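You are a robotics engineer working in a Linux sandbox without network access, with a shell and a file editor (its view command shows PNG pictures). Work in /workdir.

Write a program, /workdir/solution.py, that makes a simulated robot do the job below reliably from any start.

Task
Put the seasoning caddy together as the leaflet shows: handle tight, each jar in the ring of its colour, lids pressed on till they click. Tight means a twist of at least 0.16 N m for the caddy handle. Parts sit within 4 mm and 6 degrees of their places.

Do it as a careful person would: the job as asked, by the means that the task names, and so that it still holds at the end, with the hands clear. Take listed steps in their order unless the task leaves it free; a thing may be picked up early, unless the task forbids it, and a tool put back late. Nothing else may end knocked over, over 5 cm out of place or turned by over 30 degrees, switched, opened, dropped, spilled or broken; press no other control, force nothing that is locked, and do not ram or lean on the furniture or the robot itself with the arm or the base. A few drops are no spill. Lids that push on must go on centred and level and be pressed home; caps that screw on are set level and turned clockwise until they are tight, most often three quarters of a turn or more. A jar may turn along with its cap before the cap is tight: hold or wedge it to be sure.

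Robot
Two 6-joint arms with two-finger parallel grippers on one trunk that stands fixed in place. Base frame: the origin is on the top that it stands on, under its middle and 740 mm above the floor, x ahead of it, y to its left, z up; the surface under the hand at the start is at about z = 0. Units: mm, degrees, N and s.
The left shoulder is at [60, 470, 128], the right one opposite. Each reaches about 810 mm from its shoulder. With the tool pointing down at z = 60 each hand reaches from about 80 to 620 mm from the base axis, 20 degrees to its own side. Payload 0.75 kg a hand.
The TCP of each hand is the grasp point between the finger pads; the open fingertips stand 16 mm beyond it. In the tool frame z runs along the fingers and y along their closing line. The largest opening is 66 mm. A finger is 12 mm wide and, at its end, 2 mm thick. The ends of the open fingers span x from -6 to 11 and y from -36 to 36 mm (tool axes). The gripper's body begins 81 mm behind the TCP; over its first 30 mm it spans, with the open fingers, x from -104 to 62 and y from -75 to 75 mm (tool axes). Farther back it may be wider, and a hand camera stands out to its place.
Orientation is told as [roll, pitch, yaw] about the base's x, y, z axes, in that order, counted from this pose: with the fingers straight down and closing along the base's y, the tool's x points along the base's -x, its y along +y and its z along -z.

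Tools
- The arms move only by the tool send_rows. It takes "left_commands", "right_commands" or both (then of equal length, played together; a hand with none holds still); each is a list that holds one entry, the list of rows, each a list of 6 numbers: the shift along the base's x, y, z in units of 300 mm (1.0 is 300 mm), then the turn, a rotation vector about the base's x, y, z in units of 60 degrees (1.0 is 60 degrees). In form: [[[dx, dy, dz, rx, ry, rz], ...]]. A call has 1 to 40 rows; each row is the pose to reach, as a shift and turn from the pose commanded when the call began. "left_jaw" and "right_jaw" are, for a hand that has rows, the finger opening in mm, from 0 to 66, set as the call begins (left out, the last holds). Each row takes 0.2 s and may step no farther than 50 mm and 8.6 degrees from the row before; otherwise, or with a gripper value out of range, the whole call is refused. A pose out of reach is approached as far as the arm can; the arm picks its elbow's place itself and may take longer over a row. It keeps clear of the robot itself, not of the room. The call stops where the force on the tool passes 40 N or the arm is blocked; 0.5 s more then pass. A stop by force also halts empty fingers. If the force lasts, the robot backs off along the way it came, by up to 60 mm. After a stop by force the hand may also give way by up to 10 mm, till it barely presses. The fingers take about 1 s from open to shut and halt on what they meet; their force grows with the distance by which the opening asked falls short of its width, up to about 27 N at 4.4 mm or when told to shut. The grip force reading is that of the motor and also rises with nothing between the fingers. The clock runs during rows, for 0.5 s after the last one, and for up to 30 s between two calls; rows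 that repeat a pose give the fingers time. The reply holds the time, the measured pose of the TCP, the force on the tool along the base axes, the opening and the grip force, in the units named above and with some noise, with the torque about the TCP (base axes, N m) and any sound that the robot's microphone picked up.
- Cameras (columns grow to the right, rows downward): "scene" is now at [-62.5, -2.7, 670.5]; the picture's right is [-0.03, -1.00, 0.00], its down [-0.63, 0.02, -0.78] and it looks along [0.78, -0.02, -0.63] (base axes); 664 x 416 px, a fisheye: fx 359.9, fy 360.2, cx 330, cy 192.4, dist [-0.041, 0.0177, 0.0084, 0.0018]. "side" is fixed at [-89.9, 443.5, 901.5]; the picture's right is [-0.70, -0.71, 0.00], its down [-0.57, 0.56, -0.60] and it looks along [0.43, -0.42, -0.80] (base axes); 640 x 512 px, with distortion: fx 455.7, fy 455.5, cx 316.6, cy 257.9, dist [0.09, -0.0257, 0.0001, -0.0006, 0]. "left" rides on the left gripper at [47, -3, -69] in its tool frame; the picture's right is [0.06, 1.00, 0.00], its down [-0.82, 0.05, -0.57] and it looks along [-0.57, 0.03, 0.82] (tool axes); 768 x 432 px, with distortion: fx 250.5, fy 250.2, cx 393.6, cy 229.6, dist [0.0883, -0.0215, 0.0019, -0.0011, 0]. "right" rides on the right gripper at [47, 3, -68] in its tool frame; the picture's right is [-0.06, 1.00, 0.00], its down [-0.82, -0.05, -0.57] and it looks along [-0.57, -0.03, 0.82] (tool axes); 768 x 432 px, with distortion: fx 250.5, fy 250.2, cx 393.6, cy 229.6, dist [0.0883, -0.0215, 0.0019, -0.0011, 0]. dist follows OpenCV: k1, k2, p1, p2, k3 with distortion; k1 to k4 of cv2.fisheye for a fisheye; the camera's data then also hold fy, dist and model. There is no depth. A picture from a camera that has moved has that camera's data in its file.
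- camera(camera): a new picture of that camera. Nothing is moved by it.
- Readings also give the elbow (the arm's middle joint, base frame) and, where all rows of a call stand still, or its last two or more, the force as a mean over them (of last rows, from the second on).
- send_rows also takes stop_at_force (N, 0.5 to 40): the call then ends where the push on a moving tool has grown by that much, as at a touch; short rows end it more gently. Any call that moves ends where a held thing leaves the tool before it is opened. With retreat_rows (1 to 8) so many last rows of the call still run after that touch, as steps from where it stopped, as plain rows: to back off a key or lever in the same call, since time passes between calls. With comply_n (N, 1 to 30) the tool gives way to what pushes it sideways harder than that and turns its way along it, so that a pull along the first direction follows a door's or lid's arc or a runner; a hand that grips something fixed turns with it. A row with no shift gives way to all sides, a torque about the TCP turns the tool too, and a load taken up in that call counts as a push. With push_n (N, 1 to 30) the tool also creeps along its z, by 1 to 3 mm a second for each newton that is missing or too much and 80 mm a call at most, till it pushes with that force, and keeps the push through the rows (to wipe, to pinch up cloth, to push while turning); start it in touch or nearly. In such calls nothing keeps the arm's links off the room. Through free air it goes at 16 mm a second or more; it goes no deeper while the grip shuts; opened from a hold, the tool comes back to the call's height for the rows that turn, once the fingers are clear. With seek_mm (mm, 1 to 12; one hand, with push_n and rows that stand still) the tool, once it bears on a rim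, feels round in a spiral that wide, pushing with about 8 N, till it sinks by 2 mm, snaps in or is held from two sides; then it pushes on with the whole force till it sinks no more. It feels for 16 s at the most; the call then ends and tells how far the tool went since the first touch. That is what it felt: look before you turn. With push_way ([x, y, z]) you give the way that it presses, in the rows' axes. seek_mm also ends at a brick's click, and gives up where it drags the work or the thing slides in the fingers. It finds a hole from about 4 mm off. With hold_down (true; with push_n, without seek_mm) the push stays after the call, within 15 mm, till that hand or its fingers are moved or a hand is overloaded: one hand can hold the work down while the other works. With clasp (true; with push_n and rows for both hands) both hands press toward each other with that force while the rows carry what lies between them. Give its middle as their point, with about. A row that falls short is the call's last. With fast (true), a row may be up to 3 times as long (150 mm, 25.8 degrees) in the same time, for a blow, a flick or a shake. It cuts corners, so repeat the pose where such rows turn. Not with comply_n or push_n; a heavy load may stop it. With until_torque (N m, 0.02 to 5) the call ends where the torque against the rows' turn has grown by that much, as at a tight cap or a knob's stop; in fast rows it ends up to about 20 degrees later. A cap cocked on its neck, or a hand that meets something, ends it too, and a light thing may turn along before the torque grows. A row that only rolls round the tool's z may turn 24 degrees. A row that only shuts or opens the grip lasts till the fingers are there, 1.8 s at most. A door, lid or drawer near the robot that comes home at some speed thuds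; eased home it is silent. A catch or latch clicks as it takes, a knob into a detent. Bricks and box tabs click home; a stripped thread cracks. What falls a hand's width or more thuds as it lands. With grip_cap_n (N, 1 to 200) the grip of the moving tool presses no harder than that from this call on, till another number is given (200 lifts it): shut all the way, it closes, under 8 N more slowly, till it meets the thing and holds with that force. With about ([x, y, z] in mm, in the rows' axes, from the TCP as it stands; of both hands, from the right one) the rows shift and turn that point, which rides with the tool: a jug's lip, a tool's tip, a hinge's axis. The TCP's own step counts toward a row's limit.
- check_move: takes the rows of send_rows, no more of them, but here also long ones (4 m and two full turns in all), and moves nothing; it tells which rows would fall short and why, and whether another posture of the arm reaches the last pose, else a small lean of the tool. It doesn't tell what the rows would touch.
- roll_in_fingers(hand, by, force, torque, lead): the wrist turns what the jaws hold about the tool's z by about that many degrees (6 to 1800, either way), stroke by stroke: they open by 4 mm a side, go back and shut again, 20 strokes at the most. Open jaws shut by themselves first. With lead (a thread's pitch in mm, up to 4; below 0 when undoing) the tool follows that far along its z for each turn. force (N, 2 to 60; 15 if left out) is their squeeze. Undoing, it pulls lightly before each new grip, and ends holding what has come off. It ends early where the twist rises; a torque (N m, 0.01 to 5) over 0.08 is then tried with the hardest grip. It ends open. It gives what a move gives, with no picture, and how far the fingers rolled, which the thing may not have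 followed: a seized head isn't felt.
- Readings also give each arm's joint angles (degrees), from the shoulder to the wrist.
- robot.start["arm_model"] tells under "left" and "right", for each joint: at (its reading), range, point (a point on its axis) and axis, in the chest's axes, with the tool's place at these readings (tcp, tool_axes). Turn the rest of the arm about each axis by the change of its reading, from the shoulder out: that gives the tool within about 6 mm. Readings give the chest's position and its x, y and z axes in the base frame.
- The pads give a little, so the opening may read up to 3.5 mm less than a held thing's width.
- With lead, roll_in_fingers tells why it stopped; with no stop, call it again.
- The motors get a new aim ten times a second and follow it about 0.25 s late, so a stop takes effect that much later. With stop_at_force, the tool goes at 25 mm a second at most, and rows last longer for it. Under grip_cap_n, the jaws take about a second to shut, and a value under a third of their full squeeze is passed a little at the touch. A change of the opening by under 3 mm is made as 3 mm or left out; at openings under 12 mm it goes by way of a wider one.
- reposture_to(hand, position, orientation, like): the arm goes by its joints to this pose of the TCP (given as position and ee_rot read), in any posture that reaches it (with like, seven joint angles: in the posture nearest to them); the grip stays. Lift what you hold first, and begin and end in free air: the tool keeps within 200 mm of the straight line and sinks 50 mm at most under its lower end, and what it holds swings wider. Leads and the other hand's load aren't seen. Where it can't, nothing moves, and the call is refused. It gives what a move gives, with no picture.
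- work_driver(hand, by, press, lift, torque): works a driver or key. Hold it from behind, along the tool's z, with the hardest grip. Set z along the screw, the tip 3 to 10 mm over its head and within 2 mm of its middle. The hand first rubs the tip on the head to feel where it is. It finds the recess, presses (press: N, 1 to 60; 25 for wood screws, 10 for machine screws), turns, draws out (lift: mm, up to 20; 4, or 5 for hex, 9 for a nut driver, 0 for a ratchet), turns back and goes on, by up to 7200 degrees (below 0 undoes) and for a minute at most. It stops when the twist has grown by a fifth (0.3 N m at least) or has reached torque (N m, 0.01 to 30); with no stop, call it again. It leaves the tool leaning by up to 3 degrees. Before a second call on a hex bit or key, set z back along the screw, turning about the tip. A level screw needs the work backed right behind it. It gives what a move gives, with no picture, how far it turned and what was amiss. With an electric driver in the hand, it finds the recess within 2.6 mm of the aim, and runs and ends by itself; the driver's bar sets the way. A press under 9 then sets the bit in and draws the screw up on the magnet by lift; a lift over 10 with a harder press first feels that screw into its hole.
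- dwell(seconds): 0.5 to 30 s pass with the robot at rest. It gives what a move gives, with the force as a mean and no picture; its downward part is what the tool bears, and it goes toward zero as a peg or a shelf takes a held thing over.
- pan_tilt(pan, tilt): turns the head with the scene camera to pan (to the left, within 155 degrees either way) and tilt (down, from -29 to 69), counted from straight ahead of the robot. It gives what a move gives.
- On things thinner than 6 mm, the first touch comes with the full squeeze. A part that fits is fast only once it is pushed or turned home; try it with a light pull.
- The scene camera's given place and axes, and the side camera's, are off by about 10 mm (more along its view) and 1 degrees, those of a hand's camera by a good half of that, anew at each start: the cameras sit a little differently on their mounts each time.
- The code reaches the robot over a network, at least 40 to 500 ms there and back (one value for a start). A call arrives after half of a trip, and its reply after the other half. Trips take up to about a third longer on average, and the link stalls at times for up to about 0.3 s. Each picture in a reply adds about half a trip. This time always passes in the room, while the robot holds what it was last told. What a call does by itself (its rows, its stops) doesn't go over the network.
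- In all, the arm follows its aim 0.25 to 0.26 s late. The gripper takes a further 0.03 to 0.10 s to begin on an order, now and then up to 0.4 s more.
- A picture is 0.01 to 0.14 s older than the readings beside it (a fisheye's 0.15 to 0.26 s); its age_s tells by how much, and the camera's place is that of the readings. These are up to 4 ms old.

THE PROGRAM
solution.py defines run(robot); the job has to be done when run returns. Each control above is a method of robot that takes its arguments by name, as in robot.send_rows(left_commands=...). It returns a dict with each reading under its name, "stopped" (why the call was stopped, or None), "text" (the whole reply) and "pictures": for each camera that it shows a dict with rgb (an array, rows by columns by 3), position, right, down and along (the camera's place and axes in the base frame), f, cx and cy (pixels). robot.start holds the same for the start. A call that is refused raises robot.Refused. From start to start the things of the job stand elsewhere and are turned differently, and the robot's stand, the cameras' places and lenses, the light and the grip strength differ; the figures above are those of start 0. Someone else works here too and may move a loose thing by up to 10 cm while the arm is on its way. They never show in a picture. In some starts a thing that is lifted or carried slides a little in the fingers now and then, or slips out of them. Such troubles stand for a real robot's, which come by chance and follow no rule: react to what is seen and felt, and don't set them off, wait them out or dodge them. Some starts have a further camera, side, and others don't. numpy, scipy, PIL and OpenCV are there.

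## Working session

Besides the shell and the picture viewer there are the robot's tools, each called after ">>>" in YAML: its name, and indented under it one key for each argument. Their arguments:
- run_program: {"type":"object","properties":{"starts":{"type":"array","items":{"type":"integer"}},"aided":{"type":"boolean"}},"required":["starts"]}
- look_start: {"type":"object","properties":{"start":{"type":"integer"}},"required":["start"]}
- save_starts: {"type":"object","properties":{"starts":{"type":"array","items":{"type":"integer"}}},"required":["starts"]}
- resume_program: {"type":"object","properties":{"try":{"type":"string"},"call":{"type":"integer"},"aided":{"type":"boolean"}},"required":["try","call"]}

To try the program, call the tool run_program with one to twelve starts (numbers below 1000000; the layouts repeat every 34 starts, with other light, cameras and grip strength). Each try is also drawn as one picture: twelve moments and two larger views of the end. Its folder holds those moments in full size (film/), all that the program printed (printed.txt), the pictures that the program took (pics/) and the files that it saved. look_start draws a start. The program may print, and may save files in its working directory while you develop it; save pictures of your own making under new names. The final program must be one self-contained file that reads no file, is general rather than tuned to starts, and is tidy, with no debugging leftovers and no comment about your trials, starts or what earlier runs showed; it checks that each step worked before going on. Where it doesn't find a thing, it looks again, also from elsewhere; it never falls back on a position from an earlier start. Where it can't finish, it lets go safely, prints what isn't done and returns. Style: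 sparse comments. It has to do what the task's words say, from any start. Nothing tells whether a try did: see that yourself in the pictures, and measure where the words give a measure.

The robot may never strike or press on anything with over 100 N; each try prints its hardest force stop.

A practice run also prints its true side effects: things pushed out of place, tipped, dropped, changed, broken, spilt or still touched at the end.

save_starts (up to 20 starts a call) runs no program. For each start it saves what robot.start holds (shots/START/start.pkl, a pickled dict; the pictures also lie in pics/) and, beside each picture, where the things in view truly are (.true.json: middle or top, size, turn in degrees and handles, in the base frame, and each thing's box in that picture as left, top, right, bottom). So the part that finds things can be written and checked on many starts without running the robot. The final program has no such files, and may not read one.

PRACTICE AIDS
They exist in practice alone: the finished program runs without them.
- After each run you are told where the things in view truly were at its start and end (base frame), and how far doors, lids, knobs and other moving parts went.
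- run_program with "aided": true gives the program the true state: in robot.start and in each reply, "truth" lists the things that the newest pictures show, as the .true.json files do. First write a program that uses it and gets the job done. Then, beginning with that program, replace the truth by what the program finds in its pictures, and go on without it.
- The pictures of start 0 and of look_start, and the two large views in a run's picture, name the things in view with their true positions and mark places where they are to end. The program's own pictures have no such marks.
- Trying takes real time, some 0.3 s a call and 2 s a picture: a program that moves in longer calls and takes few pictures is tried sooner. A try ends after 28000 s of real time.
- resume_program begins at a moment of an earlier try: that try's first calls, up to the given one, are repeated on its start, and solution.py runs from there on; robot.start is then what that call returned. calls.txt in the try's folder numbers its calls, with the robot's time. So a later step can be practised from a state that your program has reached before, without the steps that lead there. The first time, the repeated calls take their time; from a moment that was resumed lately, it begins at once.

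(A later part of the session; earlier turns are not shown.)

View /workdir/view/a.png

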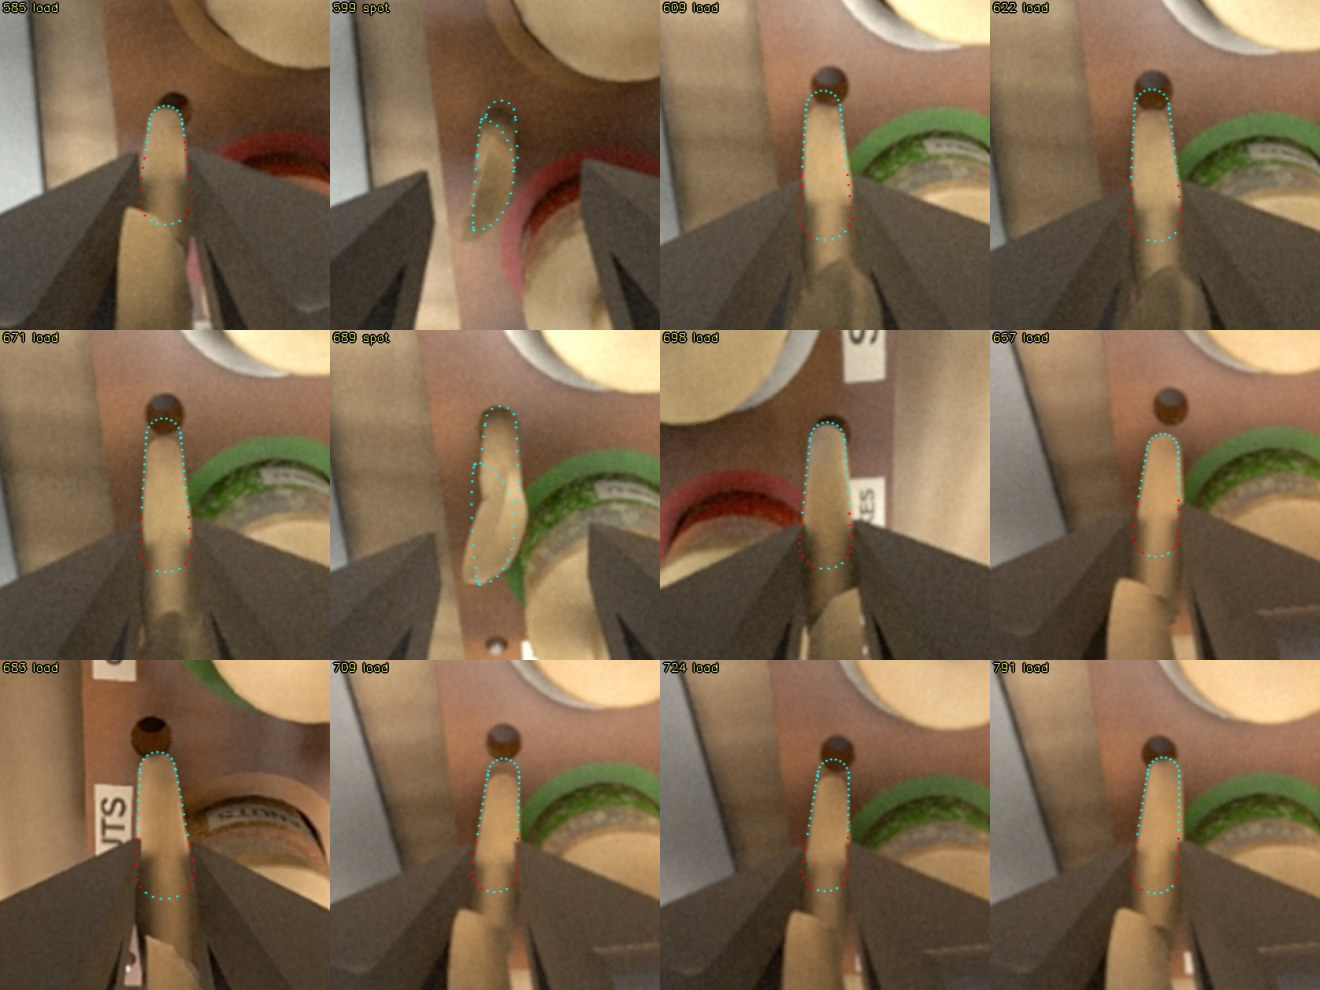

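```bash
cd /workdir && cat src/a_geom.py src/b_arm.py
```

```text
"""Assembles the seasoning caddy: spacers, plate, handle, jars, lids, spoons. Units: mm, degrees."""
import functools
import itertools

import cv2
import numpy as np
from scipy.spatial.transform import Rotation

UP = np.array([0.0, 0.0, 1.0])
DOWNWARD = np.diag([-1.0, 1.0, -1.0])
CORNERS = np.array([(1, 1), (-1, 1), (-1, -1), (1, -1)], float)


class Retry(Exception):
    """A step went wrong in a way that a fresh look at the doubted thing may mend."""

    def __init__(self, why, doubted=None):
        super().__init__(why)
        self.doubted = doubted


class GiveUp(Exception):
    """The job can't be finished."""


# ---------------------------------------------------------------- geometry

def norm(v, axis=-1):
    return np.sqrt(np.sum(np.square(v), axis=axis))


def unit(v):
    v = np.asarray(v, float)
    return v / (norm(v)[..., None] + 1e-12)


def wrap(angle, period=360.0):
    return (angle + period / 2) % period - period / 2


def turn(vector):
    return Rotation.from_rotvec(vector, degrees=True).as_matrix()


def spin(axis, angle):
    """Rotation matrices about one coordinate axis."""
    angle = np.radians(angle)
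    R = np.zeros(np.shape(angle) + (3, 3))
    i, j = (axis + 1) % 3, (axis + 2) % 3
    R[..., axis, axis] = 1
    R[..., i, i] = R[..., j, j] = np.cos(angle)
    R[..., j, i] = np.sin(angle)
    R[..., i, j] = -np.sin(angle)
    return R


def swing(a, b):
    """The shortest rotation vector that takes direction a to b."""
    axis = np.cross(a, b)
    if norm(axis) < 1e-9 and np.dot(a, b) < 0:
        return 180 * unit(np.cross(a, [0.6, 0.8, 0.0]))
    return unit(axis) * np.degrees(np.arctan2(norm(axis), np.dot(a, b)))


def pose(R=None, p=(0, 0, 0)):
    R = np.eye(3) if R is None else R
    T = np.zeros(np.broadcast_shapes(R.shape[:-2], np.shape(p)[:-1]) + (4, 4))
    T[..., :3, :3], T[..., :3, 3], T[..., 3, 3] = R, p, 1
    return T


def flat(x, y, z=0.0, yaw=0.0):
    return pose(spin(2, yaw), (x, y, z))


def inverse(T):
    R = np.swapaxes(T[..., :3, :3], -1, -2)
    return pose(R, -(R @ T[..., :3, 3:])[..., 0])


def carry(T, points):
    return np.asarray(points, float) @ np.swapaxes(T[..., :3, :3], -1, -2) + (
        T[:3, 3] if T.ndim == 2 else T[..., None, :3, 3])


def shifted(T, shift):
    return pose(T[..., :3, :3], T[..., :3, 3] + shift)


def twist(T):
    return np.concatenate([T[..., :3, 3], Rotation.from_matrix(T[..., :3, :3]).as_rotvec(degrees=True)], -1)


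def apart(A, B):
    """The shift and the rotation vector that take pose B to A."""
    return np.concatenate([A[..., :3, 3] - B[..., :3, 3], twist(A @ inverse(B))[..., 3:]], -1)


def untwist(x):
    x = np.asarray(x, float)
    return pose(turn(x[..., 3:]), x[..., :3])


def yaw_of(T):
    return np.degrees(np.arctan2(T[..., 1, 0] - T[..., 0, 1], T[..., 0, 0] + T[..., 1, 1]))


def levelled(T):
    return flat(*T[:3, 3], yaw_of(T))


def bearing(v):
    return np.degrees(np.arctan2(v[..., 1], v[..., 0]))


def lean_of(T):
    return np.degrees(np.arccos(np.clip(T[..., 2, 2], -1, 1)))


def tool_turn(yaw, pitch=0.0, roll=0.0):
    """Fingers down; a positive pitch lowers the camera's side of the hand."""
    return spin(2, yaw) @ spin(1, -np.asarray(pitch, float)) @ spin(0, roll) @ DOWNWARD


# ---------------------------------------------------------------- arms

ELBOW_SET, UPPER_RISE, FOREARM, WRIST_TO_TCP = 59.55, 300.0, 300.0, 199.8
JOINT_LOW = np.array([-170.0, -100, 24, -100, 14, -167])
JOINT_HIGH = np.array([170.0, 67, 174, 100, 122, 167])
JOINT_PLAY = np.array([0.25, 0.54, 0.47, 0.12, 0.13, 0.29])
JOINT_GIVE = np.array([0.4, 0.54, 0.56, 1.0, 1.8, 1.8])  # degrees a N m


def forward(q):
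    """The tool's pose from the shoulder for joint angles q."""
    q = np.asarray(q, float)
    upper = spin(2, q[..., 0]) @ spin(1, q[..., 1])
    fore = upper @ spin(1, q[..., 2])
    R = fore @ spin(2, q[..., 3]) @ spin(1, q[..., 4]) @ spin(2, q[..., 5])
    return pose(R, upper @ [ELBOW_SET, 0, UPPER_RISE] + fore[..., 2] * FOREARM + R[..., 2] * WRIST_TO_TCP)


def backward(T):
    """Joint angles for poses from the shoulder; the elbow's is negative beyond reach."""
    wrist = T[..., :3, 3] - T[..., :3, 2] * WRIST_TO_TCP
    out, high = norm(wrist[..., :2]), wrist[..., 2]
    upper, bent = np.hypot(ELBOW_SET, UPPER_RISE), np.arctan2(ELBOW_SET, UPPER_RISE)
    cosine = (out ** 2 + high ** 2 - upper ** 2 - FOREARM ** 2) / (2 * upper * FOREARM)
    fold = np.arccos(np.clip(cosine, -1, 1))
    lift = np.arctan2(out, high) - np.arctan2(FOREARM * np.sin(fold), upper + FOREARM * np.cos(fold)) - bent
    q0, q1, q2 = bearing(wrist), np.degrees(lift), np.degrees(fold + bent)
    W = np.swapaxes(spin(2, q0) @ spin(1, q1 + q2), -1, -2) @ T[..., :3, :3]
    q5 = np.degrees(np.arctan2(W[..., 2, 1], -W[..., 2, 0]))
    return np.stack([q0, q1, q2 - 500 * np.maximum(cosine - 1, 0), bearing(W[..., :3, 2]), lean_of(W), q5], -1)


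def sag(q):
    """By how much the joints' aims must differ from q to bear the arm's weight."""
    upper, fore = np.sin(np.radians([q[..., 1] + 11.2, q[..., 1] + q[..., 2]]))
    tool = forward(q * [0, 1, 1, 1, 1, 1])[..., 0, 2]
    elbow = 0.55 * fore + 0.2 * tool
    return -np.stack([0 * tool, 0.85 * upper + elbow, elbow, 0 * tool, 0.3 * tool, 0 * tool], -1)


def straight(A, B, step=20.0, angle=6.0):
    """Poses along a straight line, without the first."""
    shift, rotation = B[:3, 3] - A[:3, 3], twist(B @ inverse(A))[3:]
    n = int(max(norm(shift) / step, norm(rotation) / angle)) + 1
    t = np.arange(1, n + 1)[:, None] / n
    return pose(turn(t * rotation) @ A[:3, :3], A[:3, 3] + t * shift)


class Arm:
    """One arm. Poses are true ones: the readings put right by the calibration."""

    SPREAD = np.array([0.8, 0.6, 0.6, 2.5, 2.5, 3.5, 5.0, 4.0, 6.0, 0.6, 0.6, 0.6,
                       1.5, 1.5, 0.5, 0.1, 0.1, 0.1])

    def __init__(self, robot, side):
        self.robot, self.side = robot, side
        start = robot.start
        self.shoulder = np.add(start["arm_model"][side]["point"][1], start["chest position"])
        self.errors = np.zeros(18)  # joint offsets, camera mount, shoulder mount
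        self.note(start)
        self.anchor()
        self.lens = inverse(self.read_pose(start)) @ camera_pose(start["pictures"][side])
        self.load, self.grip = None, None  # the thing held, and its pose in the tool's frame
        self.parked, self.clicked = False, False

    def read_pose(self, reply):
        R = Rotation.from_euler("xyz", reply[self.side + "_ee_rot"], degrees=True).as_matrix()
        return pose(R @ DOWNWARD, reply[self.side + "_position"])

    def note(self, reply):
        self.q = backward(shifted(self.read_pose(reply), -self.shoulder))
        self.width, self.force = reply[self.side + "_width"], np.array(reply[self.side + "_contact_force"])
        self.clock = reply["clock"]  #DBG

    def tool_at(self, q, errors=None):
        errors = self.errors if errors is None else errors
        return shifted(untwist(errors[12:]) @ forward(q + errors[:6]), self.shoulder)

    def mount(self, errors=None):
        errors = self.errors if errors is None else errors
        return pose(turn(errors[9:12]) @ self.lens[:3, :3], self.lens[:3, 3] + errors[6:9])

    @property
    def tool(self):
        return self.tool_at(self.q)

    def joints(self, T):
        q = backward(inverse(untwist(self.errors[12:])) @ shifted(T, -self.shoulder)) - self.errors[:6]
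        q[..., 5] = wrap(q[..., 5])
        return q

    def slack(self, T):
        """How many degrees the tightest joint has to spare at these poses."""
        q = self.joints(T)
        return np.minimum(q - JOINT_LOW, JOINT_HIGH - q).min(-1)

    def within_reach(self, T, pull=0.0):
        """The pose, drawn toward the middle of the arm's range as far as needed, and then some."""
        out = (T[:3, 3] - self.shoulder) * [1, 1, 0]
        options = shifted(T, np.arange(0, 200, 5)[:, None] * unit(out) * np.sign(350 - norm(out)))
        return options[min(np.argmax(self.slack(options) > -1) + int(pull / 5), 39)]

    def route(self, A, B):
        """Poses from A to B by the joints, with a load kept as level as the arm allows."""
        ends = self.joints(np.array([A, B]))
        steps = np.abs(apart(*(self.tool_at(np.linspace(*ends, 13)[part]) for part in (slice(1, 13), slice(12)))))
        t = np.linspace(0, 1, int(12 * max(norm(steps[:, :3]).max() / 44, norm(steps[:, 3:]).max() / 7.6)) + 2)[1:, None]
        path = self.tool_at(ends[0] + t * (ends[1] - ends[0]))
        if self.load:
            axes = path[:, :3, :3] @ self.grip[:3, 2]
            wanted = unit((1 - t) * (A[:3, :3] @ self.grip[:3, 2]) + t * axes[-1])
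            righting = np.array([swing(a, b) for a, b in zip(axes, wanted)])
            for share in (1, 0.6, 0.3):
                level = pose(turn(share * righting) @ path[:, :3, :3], path[:, :3, 3])
                if self.load.kind is JAR or self.slack(level).min() > -1.5:
                    return level
        return path

    def aims_for(self, joints):
        """The aims that lead through these joint angles, each joint aimed ahead by its friction band."""
        last, aims = self.meant, [self.aim]
        lead = self.aim - last - sag(last)
        for q in joints:
            moves = np.abs(q - last) > 0.04
            lead = np.where(moves, np.sign(q - last) * JOINT_PLAY, lead * [0, 1, 1, 1, 1, 1])
            last = np.where(moves, q, last)
            aim = last + sag(last) + lead
            step = apart(forward(aim), forward(aims[-1]))
            aims += list(np.linspace(aims[-1], aim, int(max(norm(step[:3]) / 47, norm(step[3:]) / 8.2)) + 2)[1:])
        return np.array(aims[1:])

    def send(self, aims, jaw=None, learn=0.0):
        """Plays the aims as rows. A share of the miss, in free air, is put down to the aim lying elsewhere."""
        T, origin = forward(aims), forward(self.aim)
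        rows = np.c_[(T[:, :3, 3] - origin[:3, 3]) / 300, twist(T @ inverse(origin))[:, 3:] / 60]
        options = {self.side + "_commands": [rows.round(6).tolist()]}
        if jaw is not None:
            options[self.side + "_jaw"] = float(np.clip(jaw, 0, 66))
        expected = self.q
        for middle in aims - sag(aims):
            expected = np.clip(expected, middle - JOINT_PLAY, middle + JOINT_PLAY)
        try:
            reply = self.robot.send_rows(**options)
        except self.robot.Refused as why:
            raise Retry(f"a move was refused: {why}")
        self.note(reply)
        self.clicked |= "snap" in reply["text"] or "click" in reply["text"]
        self.aim = aims[-1] + learn * (self.q - expected)
        dbg(self.side, len(rows), 'learn', learn, 'miss', apart(forward(self.q), forward(expected)), 'dq', 10 * (self.q - expected), 'q', self.q, 'F', self.force, 'w', self.width, reply['stopped'] or '', to='arm')  #DBG
        if reply["stopped"] or "out of reach" in reply["text"]:
            self.anchor()
        return reply

    def anchor(self):
        """Takes up the aim anew after the robot has set it by itself."""
        self.aim, self.meant, self.landings = self.q + sag(self.q), self.q, 0

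    def run(self, joints, jaw=None, learn=1.0, pressing=False):
        if np.minimum(joints - JOINT_LOW, JOINT_HIGH - joints).min() < -6:
            raise Retry("a pose is out of reach")
        aims, self.meant = self.aims_for(joints), joints[-1]
        if learn == 1:
            self.landings = 0
        for part in np.array_split(aims, (len(aims) + 39) // 40):
            reply = self.send(part, jaw, learn)
            if reply["stopped"] and not pressing:
                raise Retry("the hand was stopped: " + reply["stopped"])
        return reply

    def follow(self, path, **options):
        return self.run(self.joints(path), **options)

    def rise(self, height, **options):
        goal = self.within_reach(shifted(self.tool, height * UP))
        return self.follow(np.concatenate([straight(self.tool, goal, 15), [goal]]), **options)

    def sink_to(self, T, **options):
        return self.follow(np.concatenate([straight(self.tool_at(self.meant), T, 5), [T]]), learn=0.0, **options)

    def sink(self, depth, **options):
        return self.sink_to(shifted(self.tool_at(self.meant), -depth * UP), **options)

    def roll_to(self, angle):
        """Turns the last joint alone; gives the torque against a clockwise turn."""
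        path = np.linspace(self.meant, np.r_[self.meant[:5], angle], int(abs(angle - self.meant[5]) / 8.1) + 2)
        return self.run(path[1:], learn=0.0)[self.side + "_wrist_torque"][2]

    def push(self, force):
        """Presses straight down by so much more: each joint is aimed as far ahead as it gives."""
        levers = (forward(self.q + np.eye(6))[:, 2, 3] - forward(self.q)[2, 3]) * np.degrees(0.001)
        return self.run(np.tile(self.meant - force * levers * JOINT_GIVE, (2, 1)), learn=0.0, pressing=True)

    def relax(self):
        """Stops pressing, and stays where it is."""
        self.meant, ease = self.q, self.q + sag(self.q)
        return self.send(np.linspace(self.aim, ease, int(np.abs(ease - self.aim).max() / 2) + 2)[1:])

    def set_jaw(self, width):
        return self.send(self.aim[None], width)

    def arrive(self, T, points, within, tries=4, stroke=1.0):
        """Comes down on a pose, always from the same side, till these points of the tool are true to it."""
        q = self.joints(T)
        back = self.joints(shifted(T, 12 * UP)) - q
        back = stroke * np.where(back < 0, -1, 1) * np.maximum(np.abs(back), 0.5)
        for attempt in range(tries):
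            self.landings += 1
            self.run(q + back * np.array([1, 1, 0.5, 0, 0])[:, None], learn=max(0.9 / self.landings, 0.25))
            miss = carry(self.tool, points) - carry(T, points)
            dbg('    arrive', miss.mean(0), norm(miss[:, :2]).max())  #DBG
            if norm(miss[:, :2]).max() < within * (1 + 0.15 * attempt) and np.abs(miss[:, 2]).max() < 3:
                break
```

```bash
cd /workdir && cat src/c_view.py src/d_shapes.py
```

```text
# ---------------------------------------------------------------- pictures

FINGER_RIM = np.array([(-29, 200, -60), (-29, 7.9, -60), (-1.7, 0.3, 16.5), (8.7, 0, 16.5), (20.6, 30, -46), (22.5, 200, -46)])


def camera_pose(picture):
    R = Rotation.from_matrix(np.c_[picture["right"], picture["down"], picture["along"]]).as_matrix()
    return pose(R, picture["position"])


def sample(image, uv):
    """Interpolated values at pixel places of any shape."""
    spots = np.ascontiguousarray(uv, np.float32).reshape(-1, 2)
    count = len(spots)
    spots = np.concatenate([spots, np.zeros((1024 - count % 1024, 2), np.float32)]).reshape(-1, 1024, 2)
    values = cv2.remap(image, spots, None, cv2.INTER_LINEAR, borderMode=cv2.BORDER_REPLICATE)
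    return values.reshape((-1,) + image.shape[2:])[:count].reshape(uv.shape[:-1] + image.shape[2:])


class View:
    """A picture and its camera. A hand camera's pose follows the arm's calibration."""

    def __init__(self, picture, arm=None):
        self.picture, self.arm = picture, arm
        self.stand = camera_pose(picture)
        self.grains = {}
        if arm:
            self.q = backward(shifted(self.stand @ inverse(arm.lens), -arm.shoulder))
            self.width = arm.width
        self.unmask()

    @property
    def pose(self):
        return self.arm.tool_at(self.q) @ self.arm.mount() if self.arm else self.stand

    def pixels(self, points):
        """Pixel places of points in the camera's frame."""
        p, k = self.picture, self.picture["dist"]
        depth = np.maximum(points[..., 2], 1e-3)
        x, y = points[..., 0] / depth, points[..., 1] / depth
        r2 = x * x + y * y + 1e-12
        if p["model"] == "fisheye":
            t = np.arctan(np.sqrt(r2))
            t2 = np.minimum(t * t, 1.5)
            gain = t * (1 + t2 * (k[0] + t2 * (k[1] + t2 * (k[2] + t2 * k[3])))) / np.sqrt(r2)
            u, v = x * gain, y * gain
        else:
            t2 = np.minimum(r2, 3.2)
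            gain = 1 + t2 * (k[0] + t2 * (k[1] + t2 * k[4]))
            near = t2 / r2
            u = x * gain + near * (2 * k[2] * x * y + k[3] * (r2 + 2 * x * x))
            v = y * gain + near * (2 * k[3] * x * y + k[2] * (r2 + 2 * y * y))
        return np.clip(np.stack([p["f"] * u + p["cx"], p["fy"] * v + p["cy"]], -1), -3000, 3000)

    def project(self, points):
        return self.pixels(carry(inverse(self.pose), points))

    def ground(self, uv, z):
        """Where the rays through these pixels meet a level plane."""
        uv = np.asarray(uv, float)
        rays = np.zeros(uv.shape[:-1] + (3,)) + UP
        for _ in range(12):
            gain = 1 + np.sum(rays[..., :2] ** 2, -1, keepdims=True) * (self.picture["model"] == "fisheye")
            rays[..., :2] += 0.85 * gain * (uv - self.pixels(rays)) / self.picture["f"]
        C = self.pose
        rays = rays @ C[:3, :3].T
        return C[:3, 3] + rays * (z - C[2, 3]) / np.minimum(rays[..., 2:], -1e-3)

    def sees(self, uv):
        rows, columns = self.free.shape
        return self.free[np.clip(uv[..., 1].astype(int), 0, rows - 1), np.clip(uv[..., 0].astype(int), 0, columns - 1)] > 0

    def hide(self, outline, margin=3):
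        """Masks a polygon of pixel places."""
        outline = [np.round(outline).astype(np.int32)]
        cv2.fillPoly(self.free, outline, 0)
        cv2.polylines(self.free, outline, True, 0, 2 * margin)

    def hide_thing(self, kind, M):
        local = carry(inverse(self.pose) @ M, kind.skin)
        if (local[:, 2] > 10).any():
            self.hide(cv2.convexHull(self.pixels(local[local[:, 2] > 10]).astype(np.float32))[:, 0])

    def unmask(self):
        self.free = np.zeros(self.picture["rgb"].shape[:2], np.uint8)
        self.free[4:-4, 4:-4] = 1
        if self.arm:
            rim = np.vstack([np.linspace(a, b, 12) for a, b in zip(FINGER_RIM, FINGER_RIM[1:])]) + [0, self.width / 2, 0]
            for side in (1, -1):
                self.hide(self.pixels(carry(inverse(self.arm.mount()), rim * [1, side, 1])))

    def despeckled(self):
        size = 9 if self.arm else 3
        return cv2.medianBlur(cv2.medianBlur(self.picture["rgb"], size), size)

    @functools.lru_cache(6)
    def image(self, manner=None):
        """The picture, softened; it may be rid of speckles ("smooth") or of light and shade ("hue")."""
        rgb = (self.despeckled if manner == "smooth" else self.picture["rgb"]).astype(np.float32)
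        if manner == "hue":
            rgb = cv2.GaussianBlur(rgb, (0, 0), 0.8) + 10
            rgb = 110 * (rgb / rgb.mean(2, keepdims=True)) ** 2.5
        return cv2.GaussianBlur(rgb, (0, 0), 0.7)

    def grain(self, uv, manner, blur):
        """The way that edges run at these pixels, as the cosine and sine of twice their normal's angle."""
        shrink = 2 if blur > 2 else 1
        if (manner, blur) not in self.grains:
            soft = cv2.GaussianBlur(40 * np.log(self.image(manner) + 25), (0, 0), blur)
            gx, gy = (cv2.Sobel(soft, -1, *way)[::shrink, ::shrink] * (blur + 0.7) / 8 for way in ((1, 0), (0, 1)))
            xx, xy, yy = (cv2.transform(g, np.ones((1, 3))) for g in (gx * gx, gx * gy, gy * gy))
            self.grains[manner, blur] = (128 + 127 * cv2.merge([xx - yy, 2 * xy]) / (xx + yy + 3)[..., None]).round().astype(np.uint8)
        return (sample(self.grains[manner, blur], uv / shrink).astype(np.float32) - 128) / 127

    def tint(self, points, manner=None):
        """The logarithms of red to green and of green to blue at these points."""
        uv = self.project(points)
        tint = -np.diff(np.log(sample(self.image(manner), uv) + 8))
        return np.where(self.sees(uv)[..., None], tint, np.nan)


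def traced(view, T, points, tangents):
    """Pixel places and normals of edge points at pose T in the camera's frame."""
    uv = view.pixels(carry(T, points))
    along = unit(view.pixels(carry(T, points + 0.2 * tangents)) - uv)
    return uv, along[..., ::-1] * [1, -1]


def find_edges(image, uv, normals, reach):
    """For each point, the offset along its normal and the strength of the likeliest edge."""
    steps = np.arange(-reach - 1, reach + 1.01, 0.5)
    spots = uv[:, None] + steps[:, None] * normals[:, None]
    aside = 1.2 * normals[:, None, ::-1] * [1, -1]
    profile = sample(image, np.stack([spots - aside, spots, spots + aside])).mean(0)
    rise = 40 * norm(profile[:, 2:] - profile[:, :-2]) / (profile.mean((1, 2))[:, None] + 25)
    steps = steps[1:-1]
    peak = (rise[:, 1:-1] >= rise[:, :-2]) & (rise[:, 1:-1] > rise[:, 2:])
    merit = peak * np.sqrt(rise[:, 1:-1]) * np.exp(-(steps[1:-1] / reach) ** 2)
    i, j = np.arange(len(uv)), merit.argmax(1) + 1
    a, b, c = rise[i, j - 1], rise[i, j], rise[i, j + 1]
    return steps[j] + 0.5 * np.clip(0.5 * (a - c) / (a - 2 * b + c - 1e-9), -1, 1), b * (merit.max(1) > 0)


class Fit:
    """The pose of a shape, fitted to the edges in some views. Spread is the prior on its twist in a frame."""

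    def __init__(self, shape, M, views, spread, reaches=(5, 3, 2, 1.5), frame=None, prior=None):
        prior, cameras = M if prior is None else prior, [view.pose for view in views]
        A = np.eye(6)
        if frame is not None:
            A[:3, 3:] = np.radians(np.cross(np.eye(3), frame[:3, 3] - M[:3, 3]).T)
            A = np.kron(np.eye(2), frame[:3, :3].T) @ A
        stiffness = A.T @ (A / np.square(spread)[:, None])
        for reach in reaches:
            rows = [self.measure(shape, M, view, C, reach) for view, C in zip(views, cameras)]
            J, offsets, strength = (np.concatenate(part) for part in zip(*rows))
            step = np.zeros(6)
            for scale in (0.6, 0.4, 0.3, 0.25):
                miss = offsets - J @ step
                weight = np.clip(strength / 2.5 - 0.2, 0, 1) / (1 + (miss / (scale * reach)) ** 2) ** 2 / 0.5 ** 2
                self.information = J.T @ (J * weight[:, None])
                step = np.linalg.solve(self.information + stiffness, J.T @ (weight * offsets) - stiffness @ apart(M, prior))
            M = pose(turn(step[3:]) @ M[:3, :3], M[:3, 3] + step[:3])
        self.pose, self.count = M, len(miss)
        self.share = np.sum((np.abs(miss) < 0.6) * np.clip(strength - 0.5, 0, 1)) / (len(miss) + 3)

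    @staticmethod
    def measure(shape, M, view, C, reach):
        T = inverse(C) @ M
        points, tangents = shape.edges(inverse(T)[:3, 3])
        uv, normals = traced(view, T, points, tangents)
        seen = view.sees(uv) & view.sees(uv + reach * normals) & view.sees(uv - reach * normals)
        points, uv, normals = points[seen], uv[seen], normals[seen]
        pull = np.einsum("anb,nb->na", view.pixels(carry(T, points) + 0.1 * C[:3, None, :3]) - uv, normals) / 0.1
        J = np.c_[pull, np.radians(np.cross(points @ M[:3, :3].T, pull))]
        return (J,) + find_edges(view.image(shape.manner), uv, normals, reach)


def outline_score(shape, M, shifts, view, blur):
    """How well edges run along the shape's outline at each shift of its pose, and the share in sight."""
    C = view.pose
    T = inverse(C) @ M
    points, tangents = shape.edges(inverse(T)[:3, 3], coarse=True)
    normals = traced(view, T, points, tangents)[1]
    uv = view.pixels((carry(T, points) + (shifts @ C[:3, :3])[:, None]).astype(np.float32))
    nx, ny = normals.T.astype(np.float32)
    grain, seen = view.grain(uv, shape.manner, blur), view.sees(uv)
    return np.mean(seen * (grain[..., 0] * (nx * nx - ny * ny) + grain[..., 1] * 2 * nx * ny), 1), seen.mean(1)


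def grid(half, step):
    line = np.arange(-(half // step), half // step + 1) * step
    return np.array([(x, y, 0.0) for x in line for y in line])


def search(shape, poses, views, shifts, blur):
    """The best score and pose among these poses, each tried at all shifts."""
    best = (-9.0, poses[0])
    for M in poses:
        score, seen = np.sum([outline_score(shape, M, shifts, view, blur) for view in views], 0)
        score = score / (seen + 0.25)
        if score.max() > best[0]:
            best = (score.max(), shifted(M, shifts[score.argmax()]))
    return best


# ---------------------------------------------------------------- shapes

def circle(r, z, x=0.0, y=0.0, gap=2.5):
    count = max(int(2 * np.pi * r / gap), 12)
    a = np.arange(count) * 2 * np.pi / count
    return np.c_[x + r * np.cos(a), y + r * np.sin(a), z + 0 * a, -np.sin(a), np.cos(a), 0 * a]


def stroke(a, b, gap=2.5):
    a, b = np.array(a, float), np.array(b, float)
    count = max(int(norm(b - a) / gap), 1)
    return np.c_[a + (np.arange(count)[:, None] + 0.5) / count * (b - a), np.tile(unit(b - a), (count, 1))]


def square(half, z, x=0.0, y=0.0):
    corners = half * CORNERS + [x, y]
    return [stroke([*a, z], [*b, z], 6) for a, b in zip(corners, np.roll(corners, 1, 0))]


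class Shape:
    manner = None
    sight = np.array([1.0, 2, 4, 7, 11, 16, 22, 30, 40, 52, 66])

    def edges(self, eye, coarse=False):
        """Points and tangents of the edges that show from this eye."""
        lines = self.lines(eye)
        if coarse:
            lines = lines[::len(lines) // 110 + 1]
        ways = unit(eye - lines[:, :3])
        probes = lines[:, None, :3] + ways[:, None] * self.sight[:, None]
        lines = lines[~self.covers(probes).any(1)]
        return lines[:, :3], lines[:, 3:]


class Lathe(Shape):
    """A turned shape: its profile as (radius, height), and the circles that show as edges even off its outline."""

    def __init__(self, profile, rims, at=(0, 0), gap=2.5):
        self.r, self.z = np.array(profile, float).T
        self.at, self.gap = np.r_[at, 0.0], gap
        self.rims = np.vstack([circle(r, z, *at, gap) for r, z in rims])
        normals = np.c_[np.r_[0, np.diff(self.z), 0], np.r_[-1, -np.diff(self.r), 1]]
        self.bends = [(circle(r, z, *at, gap), r, z, normals[i:i + 2]) for i, (r, z) in enumerate(profile) if (r, z) not in rims]

    def lines(self, eye):
        eye, lines = eye - self.at, [self.rims]
        for ring, r, z, normals in self.bends:
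            facing = np.outer((ring[:, :2] - self.at[:2]) @ eye[:2] / r - r, normals[:, 0]) + (eye[2] - z) * normals[:, 1]
            lines.append(ring[facing.prod(1) < 0])
        for r0, r1, z0, z1 in zip(self.r, self.r[1:], self.z, self.z[1:]):
            cosine = (r0 + (eye[2] - z0) * (r1 - r0) / max(z1 - z0, 1e-3)) / (norm(eye[:2]) + 1e-6)
            if z1 - z0 > 0.5 and abs(cosine) < 1:
                gap = self.gap * norm(eye - z0 * UP) / np.sqrt(abs(norm(eye[:2]) ** 2 - r0 ** 2) + 1)
                for a in np.arctan2(eye[1], eye[0]) + np.arccos(cosine) * np.array([1, -1]):
                    way = np.array([np.cos(a), np.sin(a), 0])
                    lines.append(stroke(self.at + r0 * way + z0 * UP, self.at + r1 * way + z1 * UP, gap))
        return np.vstack(lines)

    def covers(self, points):
        points = points - self.at
        return norm(points[..., :2]) < np.interp(points[..., 2], self.z, self.r, 0, 0) - 0.15


class Board(Shape):
    """A board with marks on its top and turned parts that stand on it."""

    def __init__(self, half, low, high, marks=(), posts=()):
        self.half, self.low, self.high, self.posts = half * np.ones(2), low, high, posts
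        self.fixed = np.vstack(square(half, low) + square(half, high) + list(marks))

    def lines(self, eye):
        return np.vstack([self.fixed] + [post.lines(eye) for post in self.posts])

    def covers(self, points):
        height = points[..., 2]
        inside = (np.abs(points[..., :2]) < self.half).all(-1) & (height > self.low) & (height < self.high)
        for post in self.posts:
            inside |= post.covers(points)
        return inside


class Pile(Shape):
    """A thing and some further marks on it, as it shows past the things that stand on it."""

    sight = np.r_[1.0, 2, np.arange(4, 120, 6)]

    def __init__(self, thing, marks, things):
        self.shape, self.pose, self.marks, self.things = thing.kind.shape, thing.pose, marks, things

    def lines(self, eye):
        return np.vstack([self.shape.lines(eye)] + self.marks)

    def covers(self, points):
        return self.shape.covers(points) | (gaps(self.things, carry(self.pose, points), 2.0) < 1.5)


class Spoon(Shape):
    """A stick with half an ellipsoid on top, its hollow toward x. The stick shows from a height on."""

    def __init__(self, shown, r=4.5, top=80, middle=(3.6, 0, 96), half=(7, 10.4, 14.1)):
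        self.stick = Lathe([(r, shown), (r, top)], [(r, shown)])
        self.middle, self.half = np.array(middle, float), np.array(half, float)

    def lines(self, eye):
        eye_ = (eye - self.middle) / self.half
        way, far = unit(eye_), norm(eye_)
        ring = circle(1, 0, gap=0.2).reshape(-1, 2, 3)
        limb = np.sqrt(1 - far ** -2) * ring @ turn(swing(UP, way)).T + [way / far, 0 * way]
        bowl = np.concatenate([np.roll(ring, 1, -1), limb[limb[:, 0, 0] < -0.2]]) * self.half
        return np.vstack([self.stick.lines(eye), np.c_[bowl[:, 0] + self.middle, unit(bowl[:, 1])]])

    def covers(self, points):
        inner = (points - self.middle) / self.half
        return self.stick.covers(points) | (norm(inner) < 0.97) & (inner[..., 0] < 0)


def block(half_x, half_y, low, high, x=0.0, y=0.0, corner=0.0):
    return x, y, (low + high) / 2, half_x, half_y, (high - low) / 2, corner


def drum(r, low, high, x=0.0, y=0.0):
    return block(r, r, low, high, x, y, r)


class Kind:
    """What a thing looks like, at rest and in the hand, and the room it takes."""

    def __init__(self, name, shape, solids, held=None):
        self.name, self.shape, self.held, self.solids = name, shape, held or shape, np.array(solids, float)
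        self.low = (self.solids[:, :3] - self.solids[:, 3:6]).min(0)
        self.high = (self.solids[:, :3] + self.solids[:, 3:6]).max(0)
        self.middle = (self.low + self.high) / 2

    def skin(self):
        """Points over its surface."""
        points = []
        for x, y, z, half_x, half_y, half_z, corner in self.solids:
            rim = circle(half_x, 0, gap=10)[:, :3] if corner == half_x else np.vstack(square((half_x, half_y), 0))[::2, :3]
            points += [rim + [x, y, height] for height in np.linspace(z - half_z, z + half_z, int(half_z / 10) + 2)]
            if half_x > 50:
                points.append(grid(half_x, 18) + [x, y, z - half_z])
        return np.vstack(points)


SIDES = np.array([(1, 0), (0, 1), (-1, 0), (0, -1)], float)
PINS, RINGS, SPOON_HOLES = 80 * CORNERS, 42 * CORNERS, 74 * SIDES
LABELS = [side for corner in CORNERS for side in square((28, 6), 0.2, *corner * [42, 85])]
RACK_HOLES = [(0, y) for y in (-105, -35, 35, 105)]
BOARD_TOP, PLATE_TOP, MAT_TOP = 18.0, 50.0, 10.0
WELL = PLATE_TOP - BOARD_TOP

BASE = Kind("base", Board(94.7, 4.2, 16.6, posts=[Lathe([(2.9, 18), (2.9, 52), (1.8, 54)], [(2.9, 18.2), (1.8, 54)], c) for c in PINS]
                          + [Lathe([(7.9, 18), (7.9, 44), (2.9, 44), (2.9, 60), (1.9, 62)], [(7.8, 18), (7.9, 44), (2.8, 44.4), (1.9, 62)])]),
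            [block(95, 95, 0, 18), drum(8, 0, 44), drum(3, 0, 62)] + [drum(3, 0, 54, *c) for c in PINS])
PLATE = Kind("plate", Board(93, -6, 0, [circle(r, 0.25, *c, 5) for c in RINGS for r in (27.1, 34)] + [circle(3.9, 0)]
                            + [circle(4.05, 0, *c) for c in PINS] + [circle(5.6, 0, *c) for c in SPOON_HOLES]),
             [block(93, 93, -6, 0)] + [drum(8, -26, 0, *c) for c in SPOON_HOLES])
SPACER = Kind("spacer", Lathe([(7.9, 0), (7.9, 26)], [(7.9, 0), (7.9, 26), (4.3, 0), (4.3, 26)], gap=1.5), [drum(8, 0, 26)])
HANDLE = Kind("handle", Lathe([(8.9, 0), (8.9, 14), (5.9, 22.5), (5.9, 60.3), (13.7, 68.8), (13.7, 90), (10, 93.3)],
                              [(8.9, 0)]),
              [drum(9, 0, 18), drum(6, 0, 70), drum(14, 64, 94)])
JAR = Kind("jar", Lathe([(25.7, 1.5), (25.7, 50)], [(25.7, 1.5), (25.7, 50), (25.9, 66)]), [drum(26.5, 0, 66)])
LID = Kind("lid", Lathe([(22, 0), (22, 6), (26, 6), (26, 11), (8.8, 11), (8.8, 23.5), (7, 26)], [(26, 6), (26, 11), (8.8, 11), (8.8, 23.5)]),
           [drum(26.5, 0, 12), drum(9, 0, 26)])
SPOON = Kind("spoon", Spoon(29), [drum(4.5, 0, 85), block(4.5, 10.5, 82, 110, corner=4)],
             Lathe([(4.5, 0), (4.5, 60)], [(4.5, 0)], gap=1.3))
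JAR.shape.manner, SPOON.held.manner = "smooth", "hue"
RACK = Kind("rack", Board((14, 125), 10, 37, [circle(5.6, 37, *c) for c in RACK_HOLES] + square((125, 158), MAT_TOP, -95)),
            [block(125, 158, 0, MAT_TOP, -95), block(14, 125, 0, 37)])
MAT = Kind("mat", Board((125, 145), 0, MAT_TOP), [block(125, 145, 0, MAT_TOP)] + [drum(2.5, 0, 22, x, 115) for x in range(-98, 99, 49)])
LEAFLET = Kind("leaflet", Board((148.5, 210.7), -0.5, 0), [block(151, 213, -120, 0)])
LEAFLET_LEAN = flat(0, 0, 6) @ pose(spin(1, -60)) @ flat(148.5, 0)
WALLS = Kind("walls", None, [block(100, 2000, 0, 2000, 305), block(2000, 100, 0, 2000, y=-745), block(300, 100, 0, 2000, y=900)])
TRUNK = Kind("trunk", None, [drum(55, 0, 45), drum(45, 0, 300, -10), drum(90, 250, 800, -60)])
IDLE_HAND = Kind("idle hand", None, [drum(45, -20, 400), drum(115, 65, 400)])
ARM_FOOT = Kind("arm's foot", None, [drum(106, 0, 80), drum(72, 0, 170)])
```

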